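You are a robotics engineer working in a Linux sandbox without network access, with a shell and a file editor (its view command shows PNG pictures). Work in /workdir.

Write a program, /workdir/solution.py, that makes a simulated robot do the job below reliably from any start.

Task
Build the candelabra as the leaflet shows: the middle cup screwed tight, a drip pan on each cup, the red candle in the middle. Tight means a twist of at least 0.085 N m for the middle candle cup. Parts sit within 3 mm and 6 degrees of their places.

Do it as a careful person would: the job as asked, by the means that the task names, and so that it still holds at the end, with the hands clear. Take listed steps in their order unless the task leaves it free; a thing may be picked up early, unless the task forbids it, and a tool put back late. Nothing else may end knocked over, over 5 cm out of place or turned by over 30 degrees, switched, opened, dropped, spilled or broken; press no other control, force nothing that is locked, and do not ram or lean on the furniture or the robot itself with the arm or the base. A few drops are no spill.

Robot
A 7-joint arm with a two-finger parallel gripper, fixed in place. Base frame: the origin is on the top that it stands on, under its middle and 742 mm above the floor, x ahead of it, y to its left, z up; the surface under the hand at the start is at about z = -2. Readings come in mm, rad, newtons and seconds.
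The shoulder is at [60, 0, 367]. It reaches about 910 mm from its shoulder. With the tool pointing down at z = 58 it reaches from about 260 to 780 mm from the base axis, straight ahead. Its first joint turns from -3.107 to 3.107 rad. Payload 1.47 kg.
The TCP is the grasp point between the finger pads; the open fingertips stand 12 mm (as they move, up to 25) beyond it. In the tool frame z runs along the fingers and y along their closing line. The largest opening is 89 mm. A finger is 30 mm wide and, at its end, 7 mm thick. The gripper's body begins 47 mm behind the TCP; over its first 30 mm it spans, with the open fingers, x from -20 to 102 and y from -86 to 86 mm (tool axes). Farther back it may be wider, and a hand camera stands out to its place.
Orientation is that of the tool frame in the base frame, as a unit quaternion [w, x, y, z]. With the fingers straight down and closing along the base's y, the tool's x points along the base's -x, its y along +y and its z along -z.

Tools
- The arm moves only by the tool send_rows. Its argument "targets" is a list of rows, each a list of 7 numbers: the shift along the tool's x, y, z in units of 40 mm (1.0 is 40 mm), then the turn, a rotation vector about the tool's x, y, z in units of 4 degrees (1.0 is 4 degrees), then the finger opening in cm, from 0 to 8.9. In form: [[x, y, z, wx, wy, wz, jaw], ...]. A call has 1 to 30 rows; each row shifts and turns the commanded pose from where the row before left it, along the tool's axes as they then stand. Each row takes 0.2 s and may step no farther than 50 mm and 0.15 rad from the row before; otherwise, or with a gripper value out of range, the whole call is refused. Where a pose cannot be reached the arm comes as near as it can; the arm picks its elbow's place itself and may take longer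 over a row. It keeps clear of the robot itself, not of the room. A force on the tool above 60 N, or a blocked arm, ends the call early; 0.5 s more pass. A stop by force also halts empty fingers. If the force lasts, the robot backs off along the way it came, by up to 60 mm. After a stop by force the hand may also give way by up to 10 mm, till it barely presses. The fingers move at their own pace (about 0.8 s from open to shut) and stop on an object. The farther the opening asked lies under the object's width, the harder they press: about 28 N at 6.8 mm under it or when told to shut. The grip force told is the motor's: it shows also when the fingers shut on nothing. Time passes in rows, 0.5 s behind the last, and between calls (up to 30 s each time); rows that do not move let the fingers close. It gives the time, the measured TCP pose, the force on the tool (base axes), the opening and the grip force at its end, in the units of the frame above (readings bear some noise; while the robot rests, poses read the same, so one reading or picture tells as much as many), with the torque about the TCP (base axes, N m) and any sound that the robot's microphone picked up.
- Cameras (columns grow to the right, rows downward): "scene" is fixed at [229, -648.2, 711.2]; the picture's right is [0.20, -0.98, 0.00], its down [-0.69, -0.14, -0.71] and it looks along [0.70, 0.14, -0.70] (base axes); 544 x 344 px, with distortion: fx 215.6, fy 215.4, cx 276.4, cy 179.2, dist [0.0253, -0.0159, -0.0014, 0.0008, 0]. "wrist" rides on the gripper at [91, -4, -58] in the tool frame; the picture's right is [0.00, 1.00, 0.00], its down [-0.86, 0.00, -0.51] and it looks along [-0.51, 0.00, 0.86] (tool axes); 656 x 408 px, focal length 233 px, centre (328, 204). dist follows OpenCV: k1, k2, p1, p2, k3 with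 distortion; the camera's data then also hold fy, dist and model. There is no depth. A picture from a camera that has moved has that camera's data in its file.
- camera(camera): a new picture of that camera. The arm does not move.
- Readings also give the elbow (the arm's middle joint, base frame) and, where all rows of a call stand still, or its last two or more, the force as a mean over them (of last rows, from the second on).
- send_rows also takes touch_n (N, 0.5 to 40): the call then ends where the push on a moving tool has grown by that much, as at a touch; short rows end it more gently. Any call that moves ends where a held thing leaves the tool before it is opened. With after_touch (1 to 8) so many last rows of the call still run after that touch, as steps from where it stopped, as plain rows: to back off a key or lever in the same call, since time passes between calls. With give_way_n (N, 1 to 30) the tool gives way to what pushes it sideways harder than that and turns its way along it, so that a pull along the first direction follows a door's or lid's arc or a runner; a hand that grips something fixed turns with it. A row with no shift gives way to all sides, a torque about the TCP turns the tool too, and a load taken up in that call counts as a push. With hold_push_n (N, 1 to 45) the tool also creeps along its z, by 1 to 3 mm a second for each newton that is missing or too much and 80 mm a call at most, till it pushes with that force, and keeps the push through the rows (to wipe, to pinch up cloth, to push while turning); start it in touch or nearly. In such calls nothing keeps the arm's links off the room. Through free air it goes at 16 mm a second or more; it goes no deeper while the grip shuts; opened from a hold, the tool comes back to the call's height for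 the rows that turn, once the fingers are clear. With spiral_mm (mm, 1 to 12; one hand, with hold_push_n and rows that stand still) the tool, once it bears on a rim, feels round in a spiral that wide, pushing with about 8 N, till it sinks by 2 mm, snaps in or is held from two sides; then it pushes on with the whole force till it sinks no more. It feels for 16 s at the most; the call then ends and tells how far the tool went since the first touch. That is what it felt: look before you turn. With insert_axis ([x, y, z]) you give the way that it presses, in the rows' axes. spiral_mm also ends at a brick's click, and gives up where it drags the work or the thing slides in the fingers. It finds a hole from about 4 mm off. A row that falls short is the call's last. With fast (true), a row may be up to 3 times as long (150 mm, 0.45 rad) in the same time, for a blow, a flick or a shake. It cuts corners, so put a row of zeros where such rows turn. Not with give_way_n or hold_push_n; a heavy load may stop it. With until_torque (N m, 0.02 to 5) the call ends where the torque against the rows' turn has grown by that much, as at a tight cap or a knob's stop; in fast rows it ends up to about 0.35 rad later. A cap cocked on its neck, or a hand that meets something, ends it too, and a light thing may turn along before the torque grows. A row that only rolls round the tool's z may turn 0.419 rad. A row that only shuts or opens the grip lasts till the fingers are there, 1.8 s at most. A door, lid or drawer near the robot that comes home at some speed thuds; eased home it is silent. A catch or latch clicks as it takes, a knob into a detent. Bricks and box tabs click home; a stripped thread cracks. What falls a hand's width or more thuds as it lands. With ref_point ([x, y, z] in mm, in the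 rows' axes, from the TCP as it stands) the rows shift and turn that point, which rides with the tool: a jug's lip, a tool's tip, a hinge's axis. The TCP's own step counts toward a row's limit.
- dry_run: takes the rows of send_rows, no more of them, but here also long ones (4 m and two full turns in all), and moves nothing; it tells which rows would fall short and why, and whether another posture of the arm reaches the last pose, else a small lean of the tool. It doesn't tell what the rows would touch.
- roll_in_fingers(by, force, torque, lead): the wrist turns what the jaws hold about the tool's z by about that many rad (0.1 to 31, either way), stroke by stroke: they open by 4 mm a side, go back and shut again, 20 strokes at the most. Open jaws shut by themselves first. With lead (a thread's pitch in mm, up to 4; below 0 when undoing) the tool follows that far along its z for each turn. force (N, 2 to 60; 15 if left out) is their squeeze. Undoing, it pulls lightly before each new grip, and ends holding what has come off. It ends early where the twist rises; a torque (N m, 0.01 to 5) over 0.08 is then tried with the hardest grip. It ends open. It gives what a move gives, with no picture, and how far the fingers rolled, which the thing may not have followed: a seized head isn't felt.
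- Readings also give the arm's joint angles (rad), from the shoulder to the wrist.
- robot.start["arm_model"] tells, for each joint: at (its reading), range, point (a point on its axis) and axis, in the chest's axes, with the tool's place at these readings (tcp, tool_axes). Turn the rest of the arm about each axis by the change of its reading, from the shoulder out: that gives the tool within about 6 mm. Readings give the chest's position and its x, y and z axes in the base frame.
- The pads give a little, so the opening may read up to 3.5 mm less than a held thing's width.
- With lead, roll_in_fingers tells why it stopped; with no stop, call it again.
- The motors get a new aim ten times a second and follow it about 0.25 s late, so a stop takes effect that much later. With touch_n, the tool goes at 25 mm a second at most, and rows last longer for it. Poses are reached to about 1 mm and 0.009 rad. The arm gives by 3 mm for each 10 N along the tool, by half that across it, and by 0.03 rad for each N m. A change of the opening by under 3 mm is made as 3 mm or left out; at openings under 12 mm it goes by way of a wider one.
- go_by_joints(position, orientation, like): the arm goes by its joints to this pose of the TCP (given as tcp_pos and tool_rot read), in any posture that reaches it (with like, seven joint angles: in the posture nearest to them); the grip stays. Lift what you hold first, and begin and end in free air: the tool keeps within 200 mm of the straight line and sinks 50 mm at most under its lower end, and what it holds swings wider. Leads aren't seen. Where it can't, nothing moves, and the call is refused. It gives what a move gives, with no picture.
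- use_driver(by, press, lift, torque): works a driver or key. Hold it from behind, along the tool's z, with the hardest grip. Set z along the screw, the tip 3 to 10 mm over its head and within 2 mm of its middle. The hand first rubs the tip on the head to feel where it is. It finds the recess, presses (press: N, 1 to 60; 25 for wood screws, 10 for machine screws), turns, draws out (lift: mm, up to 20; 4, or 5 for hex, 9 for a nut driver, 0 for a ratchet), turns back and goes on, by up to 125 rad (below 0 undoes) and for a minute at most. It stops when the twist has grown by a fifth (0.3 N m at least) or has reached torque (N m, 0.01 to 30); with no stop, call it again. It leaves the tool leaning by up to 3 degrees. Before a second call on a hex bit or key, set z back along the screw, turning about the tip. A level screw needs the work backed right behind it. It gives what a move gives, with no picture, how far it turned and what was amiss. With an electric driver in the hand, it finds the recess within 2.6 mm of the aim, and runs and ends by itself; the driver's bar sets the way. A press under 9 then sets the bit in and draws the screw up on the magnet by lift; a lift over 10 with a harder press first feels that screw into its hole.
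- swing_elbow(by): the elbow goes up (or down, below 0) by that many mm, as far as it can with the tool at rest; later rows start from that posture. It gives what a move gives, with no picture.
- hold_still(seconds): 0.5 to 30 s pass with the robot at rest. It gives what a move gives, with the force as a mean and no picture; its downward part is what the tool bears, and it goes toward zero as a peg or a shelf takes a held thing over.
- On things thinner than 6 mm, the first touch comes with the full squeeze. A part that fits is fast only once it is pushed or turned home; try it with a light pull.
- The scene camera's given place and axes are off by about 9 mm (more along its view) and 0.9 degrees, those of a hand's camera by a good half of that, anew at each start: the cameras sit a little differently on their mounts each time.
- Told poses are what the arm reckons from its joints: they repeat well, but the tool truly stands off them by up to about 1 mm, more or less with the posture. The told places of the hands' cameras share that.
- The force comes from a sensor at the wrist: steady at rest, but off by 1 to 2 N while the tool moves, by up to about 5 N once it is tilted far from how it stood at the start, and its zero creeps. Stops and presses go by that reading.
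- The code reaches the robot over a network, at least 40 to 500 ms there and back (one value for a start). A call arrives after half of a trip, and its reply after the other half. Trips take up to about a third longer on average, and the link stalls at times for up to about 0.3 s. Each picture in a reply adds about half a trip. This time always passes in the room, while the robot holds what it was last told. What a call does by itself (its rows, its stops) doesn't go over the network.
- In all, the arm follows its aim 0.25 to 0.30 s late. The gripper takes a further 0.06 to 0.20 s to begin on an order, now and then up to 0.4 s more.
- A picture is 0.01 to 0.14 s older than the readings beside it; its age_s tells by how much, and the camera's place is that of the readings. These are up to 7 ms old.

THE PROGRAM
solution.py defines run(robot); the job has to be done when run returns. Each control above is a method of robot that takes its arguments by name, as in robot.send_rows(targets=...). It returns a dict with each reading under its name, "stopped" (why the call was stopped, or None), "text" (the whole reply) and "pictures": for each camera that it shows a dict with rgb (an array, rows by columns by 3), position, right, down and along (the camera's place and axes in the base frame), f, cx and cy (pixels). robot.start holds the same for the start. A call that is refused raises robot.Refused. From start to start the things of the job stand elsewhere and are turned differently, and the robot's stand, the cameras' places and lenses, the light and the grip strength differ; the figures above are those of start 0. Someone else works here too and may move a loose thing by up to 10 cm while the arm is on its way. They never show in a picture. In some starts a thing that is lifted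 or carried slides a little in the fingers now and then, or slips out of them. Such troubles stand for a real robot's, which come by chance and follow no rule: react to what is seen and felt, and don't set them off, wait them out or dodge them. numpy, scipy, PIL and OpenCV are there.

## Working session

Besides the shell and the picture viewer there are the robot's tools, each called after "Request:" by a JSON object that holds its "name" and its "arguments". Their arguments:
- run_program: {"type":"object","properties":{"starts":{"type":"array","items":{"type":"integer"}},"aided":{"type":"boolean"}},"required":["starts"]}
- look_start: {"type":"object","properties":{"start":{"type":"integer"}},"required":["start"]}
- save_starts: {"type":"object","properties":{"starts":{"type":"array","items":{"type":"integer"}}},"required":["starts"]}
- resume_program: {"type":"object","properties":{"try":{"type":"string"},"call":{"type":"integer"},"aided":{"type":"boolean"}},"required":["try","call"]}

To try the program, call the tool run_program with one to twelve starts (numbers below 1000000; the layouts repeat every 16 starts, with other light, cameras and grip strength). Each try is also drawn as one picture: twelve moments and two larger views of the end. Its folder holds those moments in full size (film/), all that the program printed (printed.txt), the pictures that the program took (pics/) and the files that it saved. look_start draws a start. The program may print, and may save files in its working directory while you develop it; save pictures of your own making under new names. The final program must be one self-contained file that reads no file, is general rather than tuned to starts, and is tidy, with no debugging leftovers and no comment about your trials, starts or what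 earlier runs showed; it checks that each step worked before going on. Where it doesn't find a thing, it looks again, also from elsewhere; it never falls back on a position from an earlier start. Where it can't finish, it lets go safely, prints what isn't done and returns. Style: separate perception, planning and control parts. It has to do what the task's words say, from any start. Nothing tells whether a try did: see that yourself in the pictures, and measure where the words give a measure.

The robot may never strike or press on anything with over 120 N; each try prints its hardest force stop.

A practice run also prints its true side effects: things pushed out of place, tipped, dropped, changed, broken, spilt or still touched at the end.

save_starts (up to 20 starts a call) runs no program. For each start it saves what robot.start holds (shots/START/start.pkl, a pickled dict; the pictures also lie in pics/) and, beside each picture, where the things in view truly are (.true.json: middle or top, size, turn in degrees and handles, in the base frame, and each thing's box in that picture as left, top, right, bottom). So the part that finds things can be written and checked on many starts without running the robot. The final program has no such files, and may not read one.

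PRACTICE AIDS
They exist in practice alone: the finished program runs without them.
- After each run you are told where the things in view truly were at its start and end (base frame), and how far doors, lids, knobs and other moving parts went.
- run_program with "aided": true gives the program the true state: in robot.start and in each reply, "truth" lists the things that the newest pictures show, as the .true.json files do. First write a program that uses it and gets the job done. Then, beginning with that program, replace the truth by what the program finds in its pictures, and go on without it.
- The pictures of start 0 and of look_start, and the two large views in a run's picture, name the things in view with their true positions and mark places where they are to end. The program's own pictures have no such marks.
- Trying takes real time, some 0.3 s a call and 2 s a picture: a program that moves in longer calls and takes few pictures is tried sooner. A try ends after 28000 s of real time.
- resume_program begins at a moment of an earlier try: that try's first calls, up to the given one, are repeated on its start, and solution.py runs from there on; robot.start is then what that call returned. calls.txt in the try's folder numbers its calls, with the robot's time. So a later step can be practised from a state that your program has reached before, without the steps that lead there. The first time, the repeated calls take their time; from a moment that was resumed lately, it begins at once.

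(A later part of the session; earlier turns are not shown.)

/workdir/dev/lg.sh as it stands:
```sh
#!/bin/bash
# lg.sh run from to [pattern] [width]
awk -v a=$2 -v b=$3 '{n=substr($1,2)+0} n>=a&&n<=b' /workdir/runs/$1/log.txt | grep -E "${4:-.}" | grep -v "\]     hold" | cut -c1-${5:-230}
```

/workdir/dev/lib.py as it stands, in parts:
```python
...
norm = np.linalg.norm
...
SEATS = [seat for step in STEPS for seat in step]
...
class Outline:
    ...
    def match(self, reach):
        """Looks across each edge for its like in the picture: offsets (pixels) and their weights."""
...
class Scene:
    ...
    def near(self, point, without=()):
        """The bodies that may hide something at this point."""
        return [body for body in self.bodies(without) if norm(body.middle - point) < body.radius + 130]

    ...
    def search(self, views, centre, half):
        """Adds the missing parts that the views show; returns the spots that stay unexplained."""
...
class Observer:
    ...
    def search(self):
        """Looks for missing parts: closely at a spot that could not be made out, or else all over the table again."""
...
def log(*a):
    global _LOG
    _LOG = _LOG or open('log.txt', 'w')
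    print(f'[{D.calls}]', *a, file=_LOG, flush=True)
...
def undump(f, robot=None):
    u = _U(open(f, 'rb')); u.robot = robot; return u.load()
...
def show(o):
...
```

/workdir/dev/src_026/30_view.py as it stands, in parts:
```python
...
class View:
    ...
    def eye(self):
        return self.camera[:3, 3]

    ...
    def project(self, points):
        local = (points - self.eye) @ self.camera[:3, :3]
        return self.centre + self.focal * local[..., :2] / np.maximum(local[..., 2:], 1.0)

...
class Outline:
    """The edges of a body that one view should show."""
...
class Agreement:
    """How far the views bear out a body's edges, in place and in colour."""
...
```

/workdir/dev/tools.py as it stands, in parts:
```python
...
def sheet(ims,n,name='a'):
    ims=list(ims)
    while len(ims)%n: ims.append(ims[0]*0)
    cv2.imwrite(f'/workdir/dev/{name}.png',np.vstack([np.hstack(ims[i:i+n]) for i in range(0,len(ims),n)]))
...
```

Request:
{"name": "run_program", "arguments": {"starts": [28,26,33,34,35,36,37,38,39,40,44,46], "aided": true}}

```text
start 28: the program ran to its end; ended at 2496 s after 1299 calls; force stops 0; side effects: none; picture: runs/031_start28/film.png
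truly, at the start (base frame, mm): candelabra foot middle [558.0, -4.0, 66.0], turned -127.0 degrees; wooden column middle [407.0, -6.0, 20.0], turned 53.0 degrees; brass hub middle [649.0, 41.0, 13.0], turned -76.0 degrees; candle arm middle [877.0, -70.0, 30.0], turned -34.0 degrees; candle arm middle [882.0, -165.0, 30.0], turned 47.0 degrees; candle arm middle [590.0, -345.0, 30.0], turned 162.0 degrees; candle arm middle [759.0, -260.0, 30.0], turned -15.0 degrees; flanged wooden collar middle [557.0, -158.0, 14.0], turned 94.0 degrees; drip pan middle [491.0, 96.0, 6.0], turned -20.0 degrees; green candle middle [280.0, 137.0, 57.0], turned -56.0 degrees; drip pan middle [423.0, 145.0, 6.0], turned 73.0 degrees; green candle middle [312.0, 106.0, 57.0], turned -7.0 degrees; drip pan middle [294.0, 306.0, 6.0], turned 52.0 degrees; green candle middle [216.0, 200.0, 57.0], turned -180.0 degrees; drip pan middle [604.0, 148.0, 6.0], turned 76.0 degrees; green candle middle [344.0, 74.0, 57.0], turned -67.0 degrees
truly, at the end (base frame, mm): candelabra foot middle [557.0, -4.0, 66.0], turned -128.0 degrees; wooden column middle [557.0, -4.0, 35.0], turned 1.0 degrees; brass hub middle [557.0, -4.0, 70.0], turned -128.0 degrees; candle arm middle [594.0, 42.0, 85.0], turned 52.0 degrees; candle arm middle [511.0, 33.0, 85.0], turned 142.0 degrees; candle arm middle [521.0, -50.0, 88.0], turned -128.0 degrees; candle arm middle [604.0, -40.0, 88.0], turned -38.0 degrees; flanged wooden collar middle [557.0, -4.0, 107.0], turned 147.0 degrees; drip pan middle [630.0, -59.0, 119.0], turned -154.0 degrees; green candle middle [629.0, -58.0, 152.0], turned 169.0 degrees; drip pan middle [501.0, -75.0, 119.0], turned 12.0 degrees; green candle middle [485.0, 55.0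, 148.0], turned -49.0 degrees; drip pan middle [614.0, 68.0, 116.0], turned 6.0 degrees; green candle middle [614.0, 70.0, 148.0], turned 154.0 degrees; drip pan middle [557.0, -5.0, 159.0], turned 36.0 degrees; green candle middle [500.0, -74.0, 152.0], turned -46.0 degrees
Trying again: the drip pan was moved.
The candelabra is built, and each part was seen to sit in its place.

start 26: the program ran to its end; ended at 2749 s after 1172 calls; force stops 0; side effects: none; picture: runs/031_start26/film.png
truly, at the start (base frame, mm): candelabra foot middle [473.0, 346.0, 62.0], turned -158.0 degrees; wooden column middle [478.0, 219.0, 14.0], turned 153.0 degrees; brass hub middle [310.0, 408.0, 7.0], turned 62.0 degrees; candle arm middle [666.0, 520.0, 2.0], turned -80.0 degrees; candle arm middle [738.0, 188.0, 24.0], turned -164.0 degrees; candle arm middle [577.0, 500.0, 24.0], turned -33.0 degrees; candle arm middle [614.0, 201.0, 24.0], turned 158.0 degrees; flanged wooden collar middle [359.0, 516.0, 7.0], turned 8.0 degrees; drip pan middle [243.0, 500.0, 0.0], turned -2.0 degrees; green candle middle [152.0, 278.0, 53.0], turned 169.0 degrees; drip pan middle [216.0, 398.0, 0.0], turned -150.0 degrees; green candle middle [106.0, 274.0, 53.0], turned 116.0 degrees; drip pan middle [56.0, 449.0, 0.0], turned -28.0 degrees; green candle middle [59.0, 270.0, 53.0], turned 113.0 degrees; drip pan middle [398.0, 220.0, 0.0], turned -35.0 degrees; green candle middle [246.0, 287.0, 53.0], turned 67.0 degrees
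truly, at the end (base frame, mm): candelabra foot middle [471.0, 350.0, 62.0], turned -170.0 degrees; wooden column middle [471.0, 350.0, 30.0], turned 47.0 degrees; brass hub middle [471.0, 350.0, 66.0], turned 10.0 degrees; candle arm middle [532.0, 361.0, 82.0], turned 10.0 degrees; candle arm middle [410.0, 340.0, 85.0], turned -170.0 degrees; candle arm middle [461.0, 411.0, 82.0], turned 100.0 degrees; candle arm middle [482.0, 290.0, 85.0], turned -80.0 degrees; flanged wooden collar middle [471.0, 350.0, 105.0], turned -27.0 degrees; drip pan middle [488.0, 258.0, 118.0], turned -33.0 degrees; green candle middle [567.0, 368.0, 148.0], turned 6.0 degrees; drip pan middle [567.0, 368.0, 114.0], turned 150.0 degrees; green candle middle [457.0, 447.0, 148.0], turned 5.0 degrees; drip pan middle [457.0, 446.0, 114.0], turned -64.0 degrees; green candle middle [378.0, 336.0, 152.0], turned 62.0 degrees; drip pan middle [472.0, 350.0, 159.0], turned 17.0 degrees; green candle middle [489.0, 258.0, 152.0], turned 53.0 degrees
Trying again: the middle cup left the fingers.
The candelabra is built, and each part was seen to sit in its place.

start 33: the program ran to its end; ended at 2232 s after 1179 calls; force stops 0; side effects: none; picture: runs/031_start33/film.png
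truly, at the start (base frame, mm): candelabra foot middle [508.0, -61.0, 59.0], turned 134.0 degrees; wooden column middle [368.0, 47.0, 14.0], turned 4.0 degrees; brass hub middle [595.0, 63.0, 8.0], turned 71.0 degrees; candle arm middle [679.0, -76.0, 24.0], turned -131.0 degrees; candle arm middle [496.0, -285.0, 24.0], turned -22.0 degrees; candle arm middle [711.0, -349.0, 24.0], turned -117.0 degrees; candle arm middle [580.0, -368.0, 24.0], turned -63.0 degrees; flanged wooden collar middle [831.0, -250.0, 8.0], turned 12.0 degrees; drip pan middle [527.0, 163.0, 1.0], turned -27.0 degrees; green candle middle [243.0, 114.0, 50.0], turned -51.0 degrees; drip pan middle [450.0, 217.0, 1.0], turned 161.0 degrees; green candle middle [269.0, 80.0, 50.0], turned 13.0 degrees; drip pan middle [395.0, 280.0, 1.0], turned 136.0 degrees; green candle middle [192.0, 183.0, 50.0], turned 76.0 degrees; drip pan middle [424.0, 79.0, 1.0], turned 67.0 degrees; green candle middle [294.0, 45.0, 50.0], turned -149.0 degrees
truly, at the end (base frame, mm): candelabra foot middle [508.0, -59.0, 59.0], turned 131.0 degrees; wooden column middle [508.0, -59.0, 29.0], turned -7.0 degrees; brass hub middle [508.0, -59.0, 62.0], turned 42.0 degrees; candle arm middle [546.0, -102.0, 77.0], turned -49.0 degrees; candle arm middle [551.0, -22.0, 77.0], turned 41.0 degrees; candle arm middle [466.0, -97.0, 79.0], turned -138.0 degrees; candle arm middle [471.0, -17.0, 79.0], turned 131.0 degrees; flanged wooden collar middle [508.0, -59.0, 97.0], turned 43.0 degrees; drip pan middle [443.0, -117.0, 110.0], turned -50.0 degrees; green candle middle [444.0, -117.0, 141.0], turned -124.0 degrees; drip pan middle [452.0, 6.0, 110.0], turned 129.0 degrees; green candle middle [452.0, 7.0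, 141.0], turned -56.0 degrees; drip pan middle [576.0, -2.0, 106.0], turned 122.0 degrees; green candle middle [577.0, -1.0, 137.0], turned 18.0 degrees; drip pan middle [509.0, -59.0, 148.0], turned 7.0 degrees; green candle middle [569.0, -125.0, 137.0], turned 46.0 degrees
Trying again: a part is not where it was.
The candelabra is built, and each part was seen to sit in its place.

start 34: the program ran to its end; ended at 2406 s after 1262 calls; force stops 0; side effects: none; picture: runs/031_start34/film.png
truly, at the start (base frame, mm): candelabra foot middle [325.0, -273.0, 61.0], turned 176.0 degrees; wooden column middle [506.0, -549.0, 17.0], turned 15.0 degrees; brass hub middle [520.0, -369.0, 10.0], turned -179.0 degrees; candle arm middle [206.0, -629.0, 26.0], turned 118.0 degrees; candle arm middle [325.0, -671.0, 26.0], turned -151.0 degrees; candle arm middle [483.0, -643.0, 26.0], turned 131.0 degrees; candle arm middle [241.0, -412.0, 26.0], turned 57.0 degrees; flanged wooden collar middle [458.0, -260.0, 11.0], turned 175.0 degrees; drip pan middle [523.0, -163.0, 4.0], turned -21.0 degrees; green candle middle [252.0, -96.0, 53.0], turned 178.0 degrees; drip pan middle [466.0, -46.0, 4.0], turned 121.0 degrees; green candle middle [251.0, 33.0, 53.0], turned -34.0 degrees; drip pan middle [483.0, 96.0, 4.0], turned -137.0 degrees; green candle middle [250.0, 76.0, 53.0], turned 45.0 degrees; drip pan middle [446.0, -182.0, 4.0], turned -102.0 degrees; green candle middle [252.0, -53.0, 53.0], turned -157.0 degrees
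truly, at the end (base frame, mm): candelabra foot middle [325.0, -271.0, 61.0], turned 164.0 degrees; wooden column middle [325.0, -271.0, 31.0], turned 125.0 degrees; brass hub middle [325.0, -271.0, 65.0], turned 164.0 degrees; candle arm middle [341.0, -217.0, 79.0], turned 74.0 degrees; candle arm middle [271.0, -255.0, 82.0], turned 164.0 degrees; candle arm middle [310.0, -325.0, 82.0], turned -106.0 degrees; candle arm middle [379.0, -286.0, 79.0], turned -16.0 degrees; flanged wooden collar middle [325.0, -271.0, 100.0], turned 100.0 degrees; drip pan middle [411.0, -294.0, 108.0], turned -33.0 degrees; green candle middle [242.0, -245.0, 143.0], turned 164.0 degrees; drip pan middle [243.0, -246.0, 112.0], turned 67.0 degrees; green candle middle [411.0, -293.0, 139.0], turned -103.0 degrees; drip pan middle [351.0, -187.0, 108.0], turned -166.0 degrees; green candle middle [351.0, -186.0, 139.0], turned -7.0 degrees; drip pan middle [325.0, -272.0, 150.0], turned -135.0 degrees; green candle middle [303.0, -355.0, 143.0], turned -135.0 degrees
Trying again: the arm left the fingers.
Trying again: a part is not where it was.
The candelabra is built, and each part was seen to sit in its place.

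start 35: the program ran to its end; ended at 2441 s after 1148 calls; force stops 0; side effects: none; picture: runs/031_start35/film.png
truly, at the start (base frame, mm): candelabra foot middle [509.0, 61.0, 63.0], turned 60.0 degrees; wooden column middle [505.0, 248.0, 15.0], turned -97.0 degrees; brass hub middle [713.0, 90.0, 8.0], turned 77.0 degrees; candle arm middle [725.0, -167.0, 29.0], turned 94.0 degrees; candle arm middle [574.0, -90.0, 25.0], turned 178.0 degrees; candle arm middle [825.0, 50.0, 25.0], turned -62.0 degrees; candle arm middle [582.0, -176.0, 25.0], turned 133.0 degrees; flanged wooden collar middle [393.0, 414.0, 9.0], turned -15.0 degrees; drip pan middle [360.0, 0.0, 1.0], turned -121.0 degrees; green candle middle [244.0, 143.0, 54.0], turned 58.0 degrees; drip pan middle [421.0, 265.0, 1.0], turned 137.0 degrees; green candle middle [282.0, 118.0, 54.0], turned -125.0 degrees; drip pan middle [342.0, 351.0, 1.0], turned 80.0 degrees; green candle middle [166.0, 194.0, 54.0], turned 29.0 degrees; drip pan middle [361.0, 186.0, 1.0], turned -96.0 degrees; green candle middle [321.0, 93.0, 54.0], turned 80.0 degrees
truly, at the end (base frame, mm): candelabra foot middle [507.0, 63.0, 63.0], turned 45.0 degrees; wooden column middle [506.0, 63.0, 31.0], turned 93.0 degrees; brass hub middle [507.0, 63.0, 67.0], turned 45.0 degrees; candle arm middle [550.0, 105.0, 85.0], turned 45.0 degrees; candle arm middle [464.0, 19.0, 82.0], turned -135.0 degrees; candle arm middle [550.0, 20.0, 82.0], turned -45.0 degrees; candle arm middle [463.0, 105.0, 85.0], turned 135.0 degrees; flanged wooden collar middle [506.0, 63.0, 104.0], turned -70.0 degrees; drip pan middle [440.0, 127.0, 118.0], turned -136.0 degrees; green candle middle [573.0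, -6.0, 147.0], turned 20.0 degrees; drip pan middle [574.0, 128.0, 118.0], turned 117.0 degrees; green candle middle [574.0, 127.0, 151.0], turned 89.0 degrees; drip pan middle [440.0, -5.0, 114.0], turned 29.0 degrees; green candle middle [440.0, -6.0, 147.0], turned 89.0 degrees; drip pan middle [507.0, 63.0, 159.0], turned -112.0 degrees; green candle middle [440.0, 127.0, 151.0], turned 121.0 degrees
The candelabra is built, and each part was seen to sit in its place.

start 36: the program ran to its end; ended at 2397 s after 1190 calls; force stops 0; side effects: none; picture: runs/031_start36/film.png
truly, at the start (base frame, mm): candelabra foot middle [577.0, -192.0, 64.0], turned 118.0 degrees; wooden column middle [630.0, 32.0, 17.0], turned 107.0 degrees; brass hub middle [527.0, -367.0, 11.0], turned 35.0 degrees; candle arm middle [868.0, -266.0, 27.0], turned 80.0 degrees; candle arm middle [687.0, -119.0, 27.0], turned -75.0 degrees; candle arm middle [627.0, -421.0, 27.0], turned 1.0 degrees; candle arm middle [743.0, -462.0, 27.0], turned -110.0 degrees; flanged wooden collar middle [395.0, -133.0, 11.0], turned 2.0 degrees; drip pan middle [513.0, 37.0, 4.0], turned -127.0 degrees; green candle middle [369.0, 28.0, 55.0], turned -43.0 degrees; drip pan middle [463.0, 108.0, 4.0], turned -135.0 degrees; green candle middle [399.0, -7.0, 55.0], turned -34.0 degrees; drip pan middle [378.0, 208.0, 4.0], turned 124.0 degrees; green candle middle [311.0, 96.0, 55.0], turned 47.0 degrees; drip pan middle [496.0, -304.0, 4.0], turned 152.0 degrees; green candle middle [428.0, -41.0, 55.0], turned 96.0 degrees
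truly, at the end (base frame, mm): candelabra foot middle [577.0, -191.0, 64.0], turned 97.0 degrees; wooden column middle [577.0, -191.0, 32.0], turned -69.0 degrees; brass hub middle [577.0, -191.0, 68.0], turned 7.0 degrees; candle arm middle [637.0, -185.0, 83.0], turned 7.0 degrees; candle arm middle [585.0, -251.0, 83.0], turned -83.0 degrees; candle arm middle [571.0, -133.0, 86.0], turned 97.0 degrees; candle arm middle [519.0, -199.0, 86.0], turned -173.0 degrees; flanged wooden collar middle [577.0, -192.0, 105.0], turned -1.0 degrees; drip pan middle [671.0, -181.0, 114.0], turned -143.0 degrees; green candle middle [671.0, -182.0, 146.0], turned 173.0 degrees; drip pan middle [487.0, -204.0, 118.0], turned -174.0 degrees; green candle middle [488.0, -204.0, 150.0], turned -59.0 degrees; drip pan middle [589.0, -284.0, 114.0], turned -166.0 degrees; green candle middle [590.0, -284.0, 146.0], turned -132.0 degrees; drip pan middle [577.0, -192.0, 158.0], turned 163.0 degrees; green candle middle [569.0, -101.0, 150.0], turned 112.0 degrees
Trying again: the hub was moved.
The candelabra is built, and each part was seen to sit in its place.

start 37: the program ran to its end; ended at 2432 s after 1225 calls; force stops 0; side effects: none; picture: runs/031_start37/film.png
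truly, at the start (base frame, mm): candelabra foot middle [393.0, 397.0, 56.0], turned 99.0 degrees; wooden column middle [756.0, 245.0, 12.0], turned 81.0 degrees; brass hub middle [268.0, 536.0, 5.0], turned -83.0 degrees; candle arm middle [762.0, 464.0, 21.0], turned 121.0 degrees; candle arm middle [679.0, 203.0, 21.0], turned -17.0 degrees; candle arm middle [544.0, 510.0, 21.0], turned 38.0 degrees; candle arm middle [649.0, 309.0, 29.0], turned -108.0 degrees; flanged wooden collar middle [395.0, 260.0, 6.0], turned 175.0 degrees; drip pan middle [436.0, 489.0, -1.0], turned 108.0 degrees; green candle middle [135.0, 261.0, 48.0], turned 161.0 degrees; drip pan middle [238.0, 333.0, -1.0], turned -166.0 degrees; green candle middle [92.0, 262.0, 48.0], turned -57.0 degrees; drip pan middle [63.0, 432.0, -1.0], turned -57.0 degrees; green candle middle [49.0, 263.0, 48.0], turned -102.0 degrees; drip pan middle [480.0, 224.0, -1.0], turned 131.0 degrees; green candle middle [177.0, 260.0, 48.0], turned -4.0 degrees
truly, at the end (base frame, mm): candelabra foot middle [393.0, 398.0, 56.0], turned 80.0 degrees; wooden column middle [393.0, 398.0, 26.0], turned -36.0 degrees; brass hub middle [393.0, 398.0, 59.0], turned -100.0 degrees; candle arm middle [383.0, 343.0, 74.0], turned -100.0 degrees; candle arm middle [338.0, 408.0, 76.0], turned 170.0 degrees; candle arm middle [448.0, 388.0, 74.0], turned -10.0 degrees; candle arm middle [403.0, 453.0, 76.0], turned 80.0 degrees; flanged wooden collar middle [393.0, 398.0, 94.0], turned 80.0 degrees; drip pan middle [379.0, 312.0, 103.0], turned 64.0 degrees; green candle middle [410.0, 483.0, 138.0], turned -180.0 degrees; drip pan middle [308.0, 413.0, 106.0], turned -178.0 degrees; green candle middle [379.0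, 310.0, 134.0], turned -35.0 degrees; drip pan middle [480.0, 382.0, 103.0], turned -111.0 degrees; green candle middle [480.0, 381.0, 134.0], turned -99.0 degrees; drip pan middle [410.0, 483.0, 107.0], turned 154.0 degrees; green candle middle [308.0, 412.0, 138.0], turned -129.0 degrees
Trying again: the drip pan left the fingers.
The candelabra is built, and each part was seen to sit in its place.

start 38: the program ran to its end; ended at 2442 s after 1152 calls; force stops 0; side effects: none; picture: runs/031_start38/film.png
truly, at the start (base frame, mm): candelabra foot middle [457.0, 360.0, 66.0], turned 69.0 degrees; wooden column middle [573.0, 207.0, 20.0], turned 180.0 degrees; brass hub middle [491.0, 519.0, 14.0], turned -1.0 degrees; candle arm middle [723.0, 519.0, 30.0], turned -176.0 degrees; candle arm middle [730.0, 412.0, 39.0], turned 169.0 degrees; candle arm middle [600.0, 374.0, 30.0], turned -97.0 degrees; candle arm middle [721.0, 230.0, 30.0], turned -1.0 degrees; flanged wooden collar middle [266.0, 353.0, 14.0], turned 71.0 degrees; drip pan middle [336.0, 469.0, 7.0], turned -176.0 degrees; green candle middle [192.0, 260.0, 58.0], turned 1.0 degrees; drip pan middle [247.0, 473.0, 7.0], turned -156.0 degrees; green candle middle [148.0, 260.0, 58.0], turned -159.0 degrees; drip pan middle [58.0, 445.0, 7.0], turned -152.0 degrees; green candle middle [236.0, 259.0, 58.0], turned 174.0 degrees; drip pan middle [387.0, 194.0, 7.0], turned -18.0 degrees; green candle middle [281.0, 258.0, 58.0], turned -29.0 degrees
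truly, at the end (base frame, mm): candelabra foot middle [455.0, 362.0, 66.0], turned 63.0 degrees; wooden column middle [455.0, 362.0, 35.0], turned 55.0 degrees; brass hub middle [455.0, 362.0, 70.0], turned -27.0 degrees; candle arm middle [482.0, 413.0, 87.0], turned 62.0 degrees; candle arm middle [404.0, 388.0, 87.0], turned 153.0 degrees; candle arm middle [507.0, 335.0, 85.0], turned -27.0 degrees; candle arm middle [428.0, 310.0, 85.0], turned -117.0 degrees; flanged wooden collar middle [455.0, 362.0, 106.0], turned -20.0 degrees; drip pan middle [455.0, 363.0, 158.0], turned 158.0 degrees; green candle middle [414.0, 279.0, 147.0], turned 46.0 degrees; drip pan middle [376.0, 403.0, 119.0], turned 153.0 degrees; green candle middle [536.0, 318.0, 147.0], turned 146.0 degrees; drip pan middle [536.0, 319.0, 115.0], turned 151.0 degrees; green candle middle [498.0, 441.0, 151.0], turned 165.0 degrees; drip pan middle [414.0, 281.0, 115.0], turned -31.0 degrees; green candle middle [375.0, 402.0, 151.0], turned -1.0 degrees
Trying again: the collar was moved.
The candelabra is built, and each part was seen to sit in its place.

start 39: the program ran to its end; ended at 2422 s after 1144 calls; force stops 0; side effects: none; picture: runs/031_start39/film.png
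truly, at the start (base frame, mm): candelabra foot middle [389.0, 87.0, 61.0], turned -34.0 degrees; wooden column middle [568.0, -151.0, 14.0], turned 153.0 degrees; brass hub middle [545.0, -8.0, 7.0], turned -34.0 degrees; candle arm middle [350.0, -18.0, 24.0], turned 138.0 degrees; candle arm middle [365.0, -378.0, 24.0], turned -113.0 degrees; candle arm middle [184.0, -155.0, 24.0], turned -23.0 degrees; candle arm middle [291.0, -117.0, 33.0], turned -129.0 degrees; flanged wooden collar middle [589.0, -94.0, 7.0], turned -115.0 degrees; drip pan middle [684.0, 2.0, 0.0], turned 3.0 degrees; green candle middle [567.0, 246.0, 52.0], turned 150.0 degrees; drip pan middle [793.0, 183.0, 0.0], turned 13.0 degrees; green candle middle [608.0, 266.0, 52.0], turned -54.0 degrees; drip pan middle [762.0, 292.0, 0.0], turned -125.0 degrees; green candle middle [649.0, 286.0, 52.0], turned -45.0 degrees; drip pan middle [625.0, 144.0, 0.0], turned -162.0 degrees; green candle middle [485.0, 205.0, 52.0], turned -106.0 degrees
truly, at the end (base frame, mm): candelabra foot middle [389.0, 90.0, 61.0], turned -52.0 degrees; wooden column middle [389.0, 91.0, 29.0], turned -153.0 degrees; brass hub middle [389.0, 90.0, 65.0], turned -52.0 degrees; candle arm middle [352.0, 138.0, 80.0], turned 128.0 degrees; candle arm middle [425.0, 43.0, 83.0], turned -52.0 degrees; candle arm middle [436.0, 128.0, 83.0], turned 38.0 degrees; candle arm middle [341.0, 54.0, 80.0], turned -142.0 degrees; flanged wooden collar middle [389.0, 91.0, 102.0], turned 173.0 degrees; drip pan middle [445.0, 18.0, 115.0], turned 11.0 degrees; green candle middle [329.0, 165.0, 145.0], turned 163.0 degrees; drip pan middle [314.0, 35.0, 112.0], turned 127.0 degrees; green candle middle [444.0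, 17.0, 149.0], turned -131.0 degrees; drip pan middle [330.0, 165.0, 111.0], turned 41.0 degrees; green candle middle [313.0, 34.0, 145.0], turned -4.0 degrees; drip pan middle [389.0, 90.0, 156.0], turned -153.0 degrees; green candle middle [460.0, 148.0, 149.0], turned -112.0 degrees
Trying again: the hub was moved.
Trying again: the arm was stopped on its way.
Trying again: the green candle has turned in the fingers.
The candelabra is built, and each part was seen to sit in its place.

start 40: the program ran to its end; ended at 2615 s after 1223 calls; force stops 0; side effects: none; picture: runs/031_start40/film.png
truly, at the start (base frame, mm): candelabra foot middle [539.0, -79.0, 68.0], turned 133.0 degrees; wooden column middle [576.0, -224.0, 18.0], turned 126.0 degrees; brass hub middle [450.0, -231.0, 11.0], turned 125.0 degrees; candle arm middle [807.0, -60.0, 29.0], turned 147.0 degrees; candle arm middle [792.0, -318.0, 29.0], turned 29.0 degrees; candle arm middle [662.0, -164.0, 29.0], turned -133.0 degrees; candle arm middle [583.0, -330.0, 29.0], turned -53.0 degrees; flanged wooden collar middle [573.0, 66.0, 12.0], turned -146.0 degrees; drip pan middle [452.0, 5.0, 4.0], turned -46.0 degrees; green candle middle [328.0, -32.0, 59.0], turned -80.0 degrees; drip pan middle [494.0, 65.0, 4.0], turned 96.0 degrees; green candle middle [285.0, -11.0, 59.0], turned 88.0 degrees; drip pan middle [327.0, 212.0, 4.0], turned -7.0 degrees; green candle middle [372.0, -53.0, 59.0], turned -48.0 degrees; drip pan middle [647.0, -16.0, 4.0], turned 3.0 degrees; green candle middle [415.0, -74.0, 59.0], turned -144.0 degrees
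truly, at the end (base frame, mm): candelabra foot middle [539.0, -77.0, 68.0], turned 117.0 degrees; wooden column middle [540.0, -76.0, 35.0], turned -3.0 degrees; brass hub middle [540.0, -77.0, 72.0], turned 27.0 degrees; candle arm middle [484.0, -106.0, 91.0], turned -153.0 degrees; candle arm middle [596.0, -48.0, 89.0], turned 27.0 degrees; candle arm middle [569.0, -133.0, 89.0], turned -63.0 degrees; candle arm middle [511.0, -21.0, 92.0], turned 117.0 degrees; flanged wooden collar middle [540.0, -77.0, 112.0], turned -153.0 degrees; drip pan middle [629.0, -32.0, 122.0], turned -50.0 degrees; green candle middle [454.0, -124.0, 161.0], turned -93.0 degrees; drip pan middle [539.0, -77.0, 169.0], turned 41.0 degrees; green candle middle [588.0, -166.0, 157.0], turned 73.0 degrees; drip pan middle [587.0, -166.0, 122.0], turned -63.0 degrees; green candle middle [629.0, -32.0, 157.0], turned -175.0 degrees; drip pan middle [454.0, -123.0, 126.0], turned -12.0 degrees; green candle middle [496.0, 10.0, 161.0], turned -106.0 degrees
Trying again: the drip pan left the fingers.
The candelabra is built, and each part was seen to sit in its place.

start 44: the program ran to its end; ended at 2446 s after 1264 calls; force stops 0; side effects: none; picture: runs/031_start44/film.png
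truly, at the start (base frame, mm): candelabra foot middle [558.0, -4.0, 66.0], turned -127.0 degrees; wooden column middle [407.0, -6.0, 20.0], turned 53.0 degrees; brass hub middle [649.0, 40.0, 13.0], turned -76.0 degrees; candle arm middle [878.0, -71.0, 30.0], turned -34.0 degrees; candle arm middle [883.0, -164.0, 30.0], turned 47.0 degrees; candle arm middle [590.0, -345.0, 30.0], turned 161.0 degrees; candle arm middle [768.0, -262.0, 30.0], turned -17.0 degrees; flanged wooden collar middle [557.0, -158.0, 14.0], turned 94.0 degrees; drip pan middle [491.0, 96.0, 6.0], turned -20.0 degrees; green candle middle [280.0, 137.0, 57.0], turned -56.0 degrees; drip pan middle [423.0, 145.0, 6.0], turned 73.0 degrees; green candle middle [312.0, 105.0, 57.0], turned -7.0 degrees; drip pan middle [294.0, 306.0, 6.0], turned 52.0 degrees; green candle middle [216.0, 199.0, 57.0], turned -180.0 degrees; drip pan middle [604.0, 148.0, 6.0], turned 76.0 degrees; green candle middle [344.0, 74.0, 57.0], turned -67.0 degrees
truly, at the end (base frame, mm): candelabra foot middle [559.0, -10.0, 66.0], turned -142.0 degrees; wooden column middle [559.0, -10.0, 35.0], turned 53.0 degrees; brass hub middle [559.0, -10.0, 70.0], turned -52.0 degrees; candle arm middle [606.0, 27.0, 85.0], turned 38.0 degrees; candle arm middle [523.0, 36.0, 85.0], turned 128.0 degrees; candle arm middle [596.0, -56.0, 88.0], turned -51.0 degrees; candle arm middle [513.0, -46.0, 88.0], turned -142.0 degrees; flanged wooden collar middle [559.0, -10.0, 107.0], turned 146.0 degrees; drip pan middle [504.0, 63.0, 116.0], turned -24.0 degrees; green candle middle [632.0, 50.0, 148.0], turned -136.0 degrees; drip pan middle [560.0, -10.0, 159.0], turned 40.0 degrees; green candle middle [503.0, 64.0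, 148.0], turned -52.0 degrees; drip pan middle [616.0, -80.0, 119.0], turned 67.0 degrees; green candle middle [617.0, -80.0, 152.0], turned 108.0 degrees; drip pan middle [488.0, -66.0, 119.0], turned 54.0 degrees; green candle middle [488.0, -65.0, 152.0], turned -67.0 degrees
Trying again: a part is not where it was.
Trying again: the third arm does not go in.
The candelabra is built, and each part was seen to sit in its place.

start 46: the program ran to its end; ended at 2791 s after 1472 calls; force stops 0; side effects: none; picture: runs/031_start46/film.png
truly, at the start (base frame, mm): candelabra foot middle [523.0, -1.0, 73.0], turned -137.0 degrees; wooden column middle [727.0, 102.0, 22.0], turned -41.0 degrees; brass hub middle [643.0, 139.0, 15.0], turned 160.0 degrees; candle arm middle [830.0, -103.0, 33.0], turned 74.0 degrees; candle arm middle [637.0, -275.0, 33.0], turned -44.0 degrees; candle arm middle [475.0, 226.0, 33.0], turned 146.0 degrees; candle arm middle [579.0, -73.0, 10.0], turned 28.0 degrees; flanged wooden collar middle [420.0, -56.0, 15.0], turned -127.0 degrees; drip pan middle [383.0, 154.0, 7.0], turned -46.0 degrees; green candle middle [273.0, 124.0, 64.0], turned 173.0 degrees; drip pan middle [394.0, 303.0, 7.0], turned 137.0 degrees; green candle middle [234.0, 156.0, 64.0], turned 8.0 degrees; drip pan middle [259.0, 379.0, 7.0], turned 108.0 degrees; green candle middle [196.0, 187.0, 64.0], turned 25.0 degrees; drip pan middle [235.0, 50.0, 7.0], turned 65.0 degrees; green candle middle [350.0, 62.0, 64.0], turned 53.0 degrees
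truly, at the end (base frame, mm): candelabra foot middle [523.0, 1.0, 73.0], turned -145.0 degrees; wooden column middle [523.0, 1.0, 39.0], turned -180.0 degrees; brass hub middle [523.0, 1.0, 78.0], turned 35.0 degrees; candle arm middle [485.0, 55.0, 94.0], turned 125.0 degrees; candle arm middle [470.0, -36.0, 97.0], turned -145.0 degrees; candle arm middle [576.0, 40.0, 94.0], turned 35.0 degrees; candle arm middle [561.0, -51.0, 97.0], turned -55.0 degrees; flanged wooden collar middle [523.0, 1.0, 118.0], turned -122.0 degrees; drip pan middle [523.0, 1.0, 176.0], turned 4.0 degrees; green candle middle [441.0, -55.0, 168.0], turned 148.0 degrees; drip pan middle [583.0, -79.0, 132.0], turned 57.0 degrees; green candle middle [465.0, 87.0, 164.0], turned -43.0 degrees; drip pan middle [606.0, 61.0, 128.0], turned 51.0 degrees; green candle middle [607.0, 62.0, 164.0], turned -24.0 degrees; drip pan middle [440.0, -56.0, 132.0], turned 53.0 degrees; green candle middle [584.0, -78.0, 168.0], turned -107.0 degrees
Trying again: the drip pan on the middle cup does not sit in its place.
The candelabra is built, and each part was seen to sit in its place.
```

```bash
cd /workdir && cp -r src dev/src_031; cat > dev/tq.py <<'P'
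import re,glob,sys
for d in sorted(glob.glob(f'/workdir/runs/{sys.argv[1]}_start*')):
    L=open(d+'/log.txt').read().split('\n')
    idx=[i for i,l in enumerate(L) if re.match(r'\[\d+\] +roll',l)]
    if not idx: continue
    j=[i for i,l in enumerate(L) if 'tighten' in l and i>idx[-1]]
    T=[re.search(r'Tz=(\S+)',l)[1] for l in L[idx[-1]+1:j[0]] if 'Tz=' in l] if j else ''
    seat=[re.sub(r'.*cup 1 ','',l)[:52] for l in L if 'SEAT middle' in l]
    F=max((sum(float(x)**2 for x in m[1].split())**.5,l[:6]) for l in L if (m:=re.search(r'F=\[(.*?)\]',l)))
    print(d[-8:],len(idx),sum('tighten  -> False' in l for l in L),' '.join(T[1:]),seat,[l[:6] for l in L if 'thud' in l or 'crack' in l],f'Fmax={F[0]:.0f}{F[1]}')
P
python3 dev/tq.py 031; grep -B4 "SETBACK the arm was stopped" runs/031_start39/log.txt | cut -c1-260
```

```text
_start26 3 0 -0.02 -0.02 0.07 0.08 0.07 0.08 0.21 -0.02 ['share=0.55 misfit=0.65 off=[0.57 0.86 1.17] deg=0.1 '] [] Fmax=5[191] 
_start28 3 0 0.01 0.01 0.14 0.16 0.14 0.15 0.24 0.01 ['share=0.59 misfit=0.16 off=[ 0.04  0.07 -0.37] deg=0'] [] Fmax=5[147] 
_start33 3 0 -0.01 -0.01 0.1 0.12 0.22 -0.01 ['share=0.91 misfit=0.28 off=[-0.51 -0.02  0.45] deg=0'] [] Fmax=4[141] 
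_start34 3 0 0.03 0.03 0.19 0.19 0.2 0.03 ['share=0.90 misfit=0.43 off=[ 0.27 -0.74  0.66] deg=0'] [] Fmax=4[253] 
_start35 3 0 0.02 0.02 0.09 0.25 0.02 ['share=0.86 misfit=0.63 off=[-0.15  0.68  1.35] deg=0'] [] Fmax=5[143] 
_start36 3 0 -0.01 0.0 0.07 0.07 0.13 0.3 -0.01 ['share=0.82 misfit=0.40 off=[0.42 0.19 0.83] deg=0.1 '] [] Fmax=5[551] 
_start37 3 0 0.0 0.01 0.1 0.15 0.17 0.01 ['share=0.85 misfit=0.61 off=[-0.86 -0.14  1.19] deg=0'] [] Fmax=3[141] 
_start38 4 0 0.0 0.01 0.1 0.08 0.1 0.26 0.01 ['share=0.79 misfit=0.45 off=[-1.02  0.3   0.18] deg=0'] [] Fmax=4[1037]
_start39 3 0 0.01 0.01 0.11 0.37 0.01 ['share=0.51 misfit=0.99 off=[0.97 0.09 2.16] deg=0.2 '] [] Fmax=8[544] 
_start40 3 0 -0.02 -0.01 0.24 -0.01 ['share=0.61 misfit=0.51 off=[-0.11  1.15 -0.4 ] deg=0'] [] Fmax=7[145] 
_start44 3 0 0.0 0.01 0.09 0.2 0.0 ['share=0.46 misfit=0.93 off=[ 0.04 -0.59 -2.16] deg=0'] [] Fmax=4[164] 
_start46 3 0 0.02 0.01 0.14 0.15 0.15 0.16 0.17 0.18 0.18 0.18 0.17 0.17 0.17 0.16 0.35 0.02 ['None'] [] Fmax=6[152] 
[542]     go_b dq=0.01 dp=0.5 t=1106 p=[ 565.8 -190.3  224.5] F=[ 0.1  0.6 -1.2] w=28.8 Tz=-0.01   
[542] REFUSED go_by_joints it found no way there; nothing moved
[543]     send n=30 sum=[-48.58  49.55 -10.01]  t=1113 p=[ 522.1 -244.5  231.9] F=[ 0.2  0.9 -1. ] w=28.8 Tz=-0.07   
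[544]     send n=30 sum=[-40.21  70.06 -29.17]  t=1120 p=[ 451.4 -304.2  248.3] F=[-3. -6. -4.] w=28.8 Tz=0.27   
[544] put_down SETBACK the arm was stopped on its way
[544] deliver SETBACK the arm was stopped on its way
[544] === advance [middle cup] real=1038 cpu=100
[544] REFUSED go_by_joints it found no way there; nothing moved
[545]     send n=30 sum=[ -0.82 -50.14  32.3 ]  t=1127 p=[ 487.3 -260.1  214.8] F=[ 0.6  0.3 -0.9] w=28.8 Tz=-0.02   
[545] review SETBACK the arm was stopped on its way
```

```bash
cd /workdir && python3 dev/sum.py 031 2>&1 | grep -A3 -E "start4[46]" | cut -c1-520
```

```text
031_start44 1264 real=2173 : 
  !68 a part is not where it was ; review@81 colu@125(92.0 87.5" 87.6" 87.2" 87.5" -1.1") hub > > arm > arm@382(25.8 25.4 24.9 -0.1') > 
  !536 the third arm does not go in 26.0 25.5 25.2 26.1 25.1 25.6 27.5 27.1 27.6 26.0 25.5' 25.0' 27.7 27.0 27.4 27.4 27.5 27.3; arm@553(25.4 24.9' 20.8' 0.5') > arm@632(21.6 8.9' 0.5") coll > tighten@762 T [764 middle cup 1 share=0.46 misfit=0.93 off=[ 0.04 -0.59 -2.16] ] cup pan*5 cand*4 cand@1240(17.1 15.3" 0.8") 
031_start46 1471 real=2439 : colu hub > > > arm arm@355(26.5 24.8' -0.7') > arm@448(27.6 27.9' 27.3' 27.2 26.9' 26.4' 27.6 26.2' -1.0') > arm@531(29.0 23.6 -2.0') coll@582(27.3 27.2" 27.1" 27.1" 0.2) tighten@647 T [649 middle cup 1 None] cup pan*5 cand*5 [1157 drip pan on the first arm 4 share=0.74 misfit=0.82 off=[-0.1] [1157 drip pan on the middle cup 4 None] [1157 green candle on the first arm 4 share=0.85 misfit=0.95 off=[] [1165 drip pan on the middle cup 2 None] [1168 drip pan on the middle cup 3 None] [1172 
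  !1172 the drip pan on the middle cup does not sit in its place ; review@1191 review@1212 search@1212 review@1232 search@1232 review@1252 search@1252 search@1297 > > pan cand 
```

```bash
cd /workdir && dev/lg.sh 031_start46 650 1300 "pan on the middle|middle cup [0-9]|thud|sound|update.*pan" 210 | head -24; cat dev/vv.py | head -30
```

```text
[682] update [<drip pan [383.9  153.47   7.49] s=1.113 tilt=0.3 yaw=-10.2 | drip pan err=[ 0.9  -0.53  0.49] tilt=0 yaw=-46.0> [v140] ~] -> <drip pan [383.05 152.88   7.61] s=1.113 tilt=1.7 yaw=-10.2 | drip pan
[687] update [<drip pan [383.05 152.88   7.61] s=1.113 tilt=1.7 yaw=-10.2 | drip pan err=[ 0.05 -1.12  0.61] tilt=0 yaw=-46.0> [v140 v141] ~] -> <drip pan [383.6  153.11   8.87] s=1.113 tilt=2.3 yaw=-10.2 | dri
[706] follow_seat [drip pan on the middle cup [v145]] -> True P[522.82   0.71 169.57] 
[709] follow_seat [drip pan on the middle cup [v146]] -> True P[522.34   0.58 169.59] 
[718] follow_seat [drip pan on the middle cup [v148]] -> True P[522.84   0.12 169.59] 
[721] follow_seat [drip pan on the middle cup [v148 v149]] -> True P[522.96   0.21 169.59] 
[721] SEAT drip pan on the middle cup 2 share=0.77 misfit=0.37 off=[-0.74  0.43  0.23] deg=0.5 | drip pan err=[ 0.29 -1.24  1.72] tilt=0 yaw=-126.0
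[725] update [<drip pan [394.71 302.48   6.82] s=1.113 tilt=0.0 yaw=41.7 | drip pan err=[ 0.71 -0.52 -0.18] tilt=0 yaw=137.0> [v150] ~] -> <drip pan [393.56 301.57   7.56] s=1.113 tilt=1.0 yaw=41.7 | drip pan e
[730] update [<drip pan [393.56 301.57   7.56] s=1.113 tilt=1.0 yaw=41.7 | drip pan err=[-0.44 -1.43  0.56] tilt=0 yaw=137.0> [v150 v151] ~] -> <drip pan [394.13 301.95   8.38] s=1.113 tilt=0.6 yaw=41.7 | drip 
[769] update [<drip pan [235.26  50.37   5.83] s=1.113 tilt=0.9 yaw=129.2 | drip pan err=[ 0.26  0.37 -1.17] tilt=0 yaw=65.0> [v160] ~] -> <drip pan [234.29  49.9    5.75] s=1.113 tilt=0.5 yaw=129.2 | drip pan 
[774] update [<drip pan [234.29  49.9    5.75] s=1.113 tilt=0.5 yaw=129.2 | drip pan err=[-0.71 -0.1  -1.25] tilt=0 yaw=65.0> [v160 v161] ~] -> <drip pan [235.72  50.01   7.68] s=1.113 tilt=2.9 yaw=129.2 | drip
[817] update [<drip pan [274.83 228.33   6.58] s=1.113 tilt=0.8 yaw=-61.9 > [v170] ~] -> <drip pan [274.43 228.36   7.19] s=1.113 tilt=2.1 yaw=-61.9 >  
[823] update [<drip pan [274.43 228.36   7.19] s=1.113 tilt=2.1 yaw=-61.9 > [v170 v171] ~] -> <drip pan [275.45 228.5    8.66] s=1.113 tilt=0.5 yaw=-61.9 >  
[863] update [<drip pan [259.28 379.26   5.12] s=1.113 tilt=2.0 yaw=-34.6 | drip pan err=[ 0.28  0.26 -1.88] tilt=0 yaw=108.0> [v180] ~] -> <drip pan [258.97 376.81   6.  ] s=1.113 tilt=2.4 yaw=-34.6 | drip pan
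[868] update [<drip pan [258.97 376.81   6.  ] s=1.113 tilt=2.4 yaw=-34.6 | drip pan err=[-0.03 -2.19 -1.  ] tilt=0 yaw=108.0> [v180 v181] ~] -> <drip pan [260.11 378.52   8.52] s=1.113 tilt=0.5 yaw=-34.5 | dri
[1141] SEAT red candle on the middle cup 2 share=0.79 misfit=0.62 off=[0.59 0.27 1.35] deg=0.1 
[1157] follow_seat [drip pan on the middle cup [v240 v241 v242 v243]] -> True P[523.18   0.73 169.6 ] 
[1157] SEAT drip pan on the middle cup 4 None
[1157] SEAT red candle on the middle cup 4 share=0.80 misfit=0.42 off=[ 0.17 -0.34  0.92] deg=0.0 
[1160] follow_seat [drip pan on the middle cup [v244]] -> True P[522.99   1.32 169.61] 
[1165] follow_seat [drip pan on the middle cup [v244 v245]] -> True P[522.95   1.23 169.61] 
[1165] SEAT drip pan on the middle cup 2 None
[1168] follow_seat [drip pan on the middle cup [v244 v245 v246]] -> True P[523.01   1.11 169.61] 
[1168] SEAT drip pan on the middle cup 3 None
import sys;sys.path.insert(0,'/workdir/dev')
from tools import *
# usage: vv.py run:view[,view..] ... [-z half]  draws the model over logged views
ims=[];args=sys.argv[1:];half=None;raw='-r' in args
if raw: args.remove('-r')
if '-z' in args: i=args.index('-z');half=float(args[i+1]);del args[i:i+2]
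for a in args:
    r,ns=a.split(':')
    for n in ns.split(','):
        v,S,h,T=undump(f'/workdir/runs/{r}/v/{n}.pkl')
        hand=v.hand[:1];bs=[b for b in S.bodies(S.screens)]+([h.body(v.tool)] if h else []);v.hand=hand
        if half:
            c=v.project(h.body(v.tool).middle) if h else v.centre;size=(400,400);k=200/half
        else: c=v.centre;size=(984,612);k=1.5
        M=np.c_[np.eye(2)*k,np.array(size)/2-k*c]
        im=cv2.warpAffine((255*(v.rgb[:,:,::-1]/255.)**.75).astype(np.uint8),M,size,flags=cv2.INTER_CUBIC)
        for b in ([] if raw else bs):
            o=Outline(v,b,[x for x in bs if x is not b and norm(x.middle-b.middle)<200])
            for p in o.pixels: cv2.circle(im,tuple(((p*k+M[:,2])*16).astype(int)),12,(255,255,0) if h and b is bs[-1] else (0,255,0),-1,cv2.LINE_AA,4)
        cv2.putText(im,f'{r}:{n}',(4,14),0,.5,(255,0,255),1);ims.append(im)
sheet(ims,min(len(ims),3 if half else 2))
```

```bash
cd /workdir && dev/lg.sh 031_start39 528 562 "." 200 | grep -vE "hold  t=|view " | cut -c1-200 | head -48
```

```text
[528]     go_b dq=0.00 dp=0.5 t=1077 p=[583.3 -77.1 201.1] F=[ 0.   0.4 -0.9] w=44.5 Tz=0.01   
[529]     go_b dq=0.01 dp=0.6 t=1080 p=[612.2 -31.1 197.1] F=[-0.7  0.   0.2] w=44.5 Tz=0.06   
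[530]     send n=16 sum=[60.07 -1.34 94.29] {'touch_n': 4.0} t=1085 p=[610.9 -29.7  85.2] F=[-0.9 -0.1 -0.1] w=44.5 Tz=0.07   
[533]     send n=8 sum=[15.75  0.11 25.44] {'touch_n': 4.0} t=1089 p=[611.1 -29.3  55. ] F=[-0.9 -0.3  0.3] w=44.5 Tz=0.07   
[536]     send n=8 sum=[15.61  0.03 25.41] {'touch_n': 4.0} t=1094 p=[611.  -29.7  25.2] F=[-0.7 -0.3 -0.2] w=44.5 Tz=0.05   
[537]     send n=1 sum=[0. 0. 0.]  t=1095 p=[610.9 -29.6  25.3] F=[-0.9  0.   0.1] w=28.8 Tz=0.07   
[538]     send n=16 sum=[-31.94  -0.   -50.79] {'touch_n': 11.0} t=1099 p=[610.7 -29.8  84.9] F=[-1.  -0.4 -0.9] w=28.8 Tz=0.08   
[540] hold 0.80 seen=160 moved [-1.05 -0.03  0.34] deg [ 0.08 -0.71 -0.12] <middle cup [606.54 -43.78  65.75] s=1.027 tilt=82.8 yaw=70.9 >
[540] grasp  -> None  
[540] fetch  -> None  cpu=1.2
[540] === advance [middle cup] real=1022 cpu=100
[541]     go_b dq=0.00 dp=0.7 t=1104 p=[611.  -28.7 271.8] F=[-0.8 -0.2 -1.2] w=28.8 Tz=0.07   
[542]     go_b dq=0.01 dp=0.5 t=1106 p=[ 565.8 -190.3  224.5] F=[ 0.1  0.6 -1.2] w=28.8 Tz=-0.01   
[542] REFUSED go_by_joints it found no way there; nothing moved
[543]     send n=30 sum=[-48.58  49.55 -10.01]  t=1113 p=[ 522.1 -244.5  231.9] F=[ 0.2  0.9 -1. ] w=28.8 Tz=-0.07   
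[544]     send n=30 sum=[-40.21  70.06 -29.17]  t=1120 p=[ 451.4 -304.2  248.3] F=[-3. -6. -4.] w=28.8 Tz=0.27   
[544] put_down SETBACK the arm was stopped on its way
[544] deliver SETBACK the arm was stopped on its way
[544] === advance [middle cup] real=1038 cpu=100
[544] REFUSED go_by_joints it found no way there; nothing moved
[545]     send n=30 sum=[ -0.82 -50.14  32.3 ]  t=1127 p=[ 487.3 -260.1  214.8] F=[ 0.6  0.3 -0.9] w=28.8 Tz=-0.02   
[545] === advance [middle cup] real=1044 cpu=100
[546]     go_b dq=0.02 dp=0.5 t=1129 p=[ 432.3 -307.   206.1] F=[ 0.6  0.4 -1.7] w=28.8 Tz=0.02   
[548] hold 0.87 seen=160 moved [-0.16 -0.01 -0.1 ] deg [ 0.04 -0.37 -0.07] <middle cup [ 435.57 -299.07  184.37] s=1.027 tilt=62.7 yaw=-34.5 >
[549]     go_b dq=0.02 dp=0.7 t=1133 p=[ 503.7 -207.7  212.4] F=[-0.6 -0.3 -1.2] w=28.8 Tz=0.03   
[551] hold 0.59 seen=162 moved [ 0.4  -0.01 -0.44] deg [ 0.02 -0.11 -0.  ] <middle cup [ 498.39 -215.44  190.91] s=1.027 tilt=63.0 yaw=-28.4 >
[552]     go_b dq=0.02 dp=0.4 t=1141 p=[ 447.7 -213.6  210. ] F=[ 0.   0.8 -1. ] w=28.8 Tz=-0.03   
[554] hold 0.74 seen=160 moved [-0.28 -0.    0.24] deg [-0.   -0.06 -0.03] <middle cup [ 457.   -218.35  189.02] s=1.027 tilt=69.2 yaw=-158.8 >
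[555]     go_b dq=0.01 dp=0.3 t=1145 p=[ 506.7 -267.1  208.5] F=[ 0.1  0.3 -1.2] w=28.8 Tz=0.0   
[556]     go_b dq=0.01 dp=0.3 t=1148 p=[ 525.9 -294.6  212.9] F=[-0.1 -0.4 -1.8] w=28.8 Tz=-0.01   
[558] hold 0.86 seen=161 moved [0.   0.   0.16] deg [-0.    0.2  -0.01] <middle cup [ 517.42 -290.28  191.51] s=1.027 tilt=71.1 yaw=-30.4 >
[558] follow_work [[v116 v117 v118 v119]] -> True <foot [390.    87.54  60.4 ] s=1.027 tilt=0.0 yaw=56.6 | candelabra foot err=[-1.   -0.46 -0.6 ] tilt=0 yaw=-34.0> 
[558] forget_moved [[v116 v117 v118 v119]] -> None  
[558] search  -> [[462.3   -5.1   95.97] [ 397.3  -190.1    71.97] [ 282.3  -140.1     7.97] [ 392.3  -240.1     7.97] [327.3  -70.1   -0.03] [ 657.3  -125.1    87.97] [557.3  -10.1   95.97]] missing=
[558] === advance [middle cup] real=1072 cpu=108
[559]     go_b dq=0.00 dp=0.3 t=1158 p=[ 526.5 -293.7  237.9] F=[-0.4 -0.2 -1.8] w=28.8 Tz=0.0   
[560]     go_b dq=0.04 dp=0.6 t=1160 p=[ 551.6 -315.6  184.3] F=[ 0.1  0.1 -0.9] w=28.8 Tz=0.01   
[561]     go_b dq=0.01 dp=1.0 t=1162 p=[ 508.1 -107.6  234.2] F=[ 0.6  1.9 -0.3] w=28.8 Tz=-0.2   
[562]     send n=30 sum=[-48.01   2.11  52.64] {'touch_n': 4.0} t=1169 p=[ 518.7 -108.4  163.3] F=[ 1.1  1.3 -0.4] w=28.8 Tz=-0.14   
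```

```bash
cd /workdir && sed -n '/^class Agreement/,$p' src/30_view.py; grep -n "def likeliest" -A10 src/*.py; cd dev; cat > t33.py <<'P'
from tools import *
lib.log=lambda *a:0
ims=[]
for n in (244,245,246,247,148,149):
    v,S,h,T=undump(f'/workdir/runs/031_start46/v/{n}.pkl')
    seat=[s for s in SEATS if s.name=='drip pan on the middle cup'][0];p=S.mounted[seat];oth=S.near(p.middle,[p])
    A=Agreement(p,[v],oth);print(n,A.share,A.seen,show(p),[t for t in T if norm(p.middle-t['centre'])<20 and 'pan' in t['name']][0]['centre'])
    c=v.project(p.middle);k=200/60;M=np.c_[np.eye(2)*k,np.array([200,200])-k*c]
    im=cv2.warpAffine((255*(v.rgb[:,:,::-1]/255.)**.75).astype(np.uint8),M,(400,400),flags=cv2.INTER_CUBIC)
    for q in Outline(v,p,oth).pixels: cv2.circle(im,tuple(((q*k+M[:,2])*16).astype(int)),12,(0,255,0),-1,cv2.LINE_AA,4)
    ims.append(im)
sheet(ims,3)
P
timeout 300 python3 t33.py
```

```text
class Agreement:
    """How far the views bear out a body's edges, in place and in colour."""

    def __init__(self, body, views, others=(), tolerance=1.0, off_colour=0.2):
        self.borne = self.seen = 0.0
        for view in views:
            outline = Outline(view, body, others)
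            offsets, weights = outline.match(2 * tolerance)
            inside = view.colour_at(outline.pixels - 2 * outline.normals, outline.colour)
            inside = np.where(outline.colour == PLAIN, 1, np.interp(inside, (0, 0.3), (off_colour, 1)))
            value = outline.values()
            self.borne += (value * inside * ramp(weights, 0, 0.2) * np.exp(-0.5 * (offsets / tolerance) ** 2)).sum()
            self.seen += value.sum()
        self.share = self.borne / (self.seen + 5)
        self.evidence = self.borne - 0.6 * self.seen
src/34_search.py:53:def likeliest(bodies, views, others, least):
src/34_search.py-54-    """The body with the most evidence in the views, if they bear out enough of it."""
src/34_search.py-55-    judged = [(Agreement(body, views, others), body) for body in bodies]
src/34_search.py-56-    judged = [(agreement.evidence, body) for agreement, body in judged if agreement.share > least]
src/34_search.py-57-    return max(judged, key=lambda pair: pair[0])[1] if judged else None
src/34_search.py-58-
src/34_search.py-59-
src/34_search.py-60-def leaflet_faces(pose, across, views):
src/34_search.py-61-    """Each view's picture of a leaflet's face at this pose, and where the view shows that face."""
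src/34_search.py-62-    points = apply(pose, across[:, None, None] * Y + np.arange(25, 240, 2.5)[:, None] * (Z - LEAFLET_LEAN * X))
src/34_search.py-63-    for view in views:Traceback (most recent call last):
  File "/workdir/dev/t33.py", line 7, in <module>
    A=Agreement(p,[v],oth);print(n,A.share,A.seen,show(p),[t for t in T if norm(p.middle-t['centre'])<20 and 'pan' in t['name']][0]['centre'])
                                                          ~~~~~~~~~~~~~~~~~~~~~~~~~~~~~~~~~~~~~~~~~~~~~~~~~~~~~~~~~~~~~~~~~~~~~~^^^
IndexError: list index out of range
```

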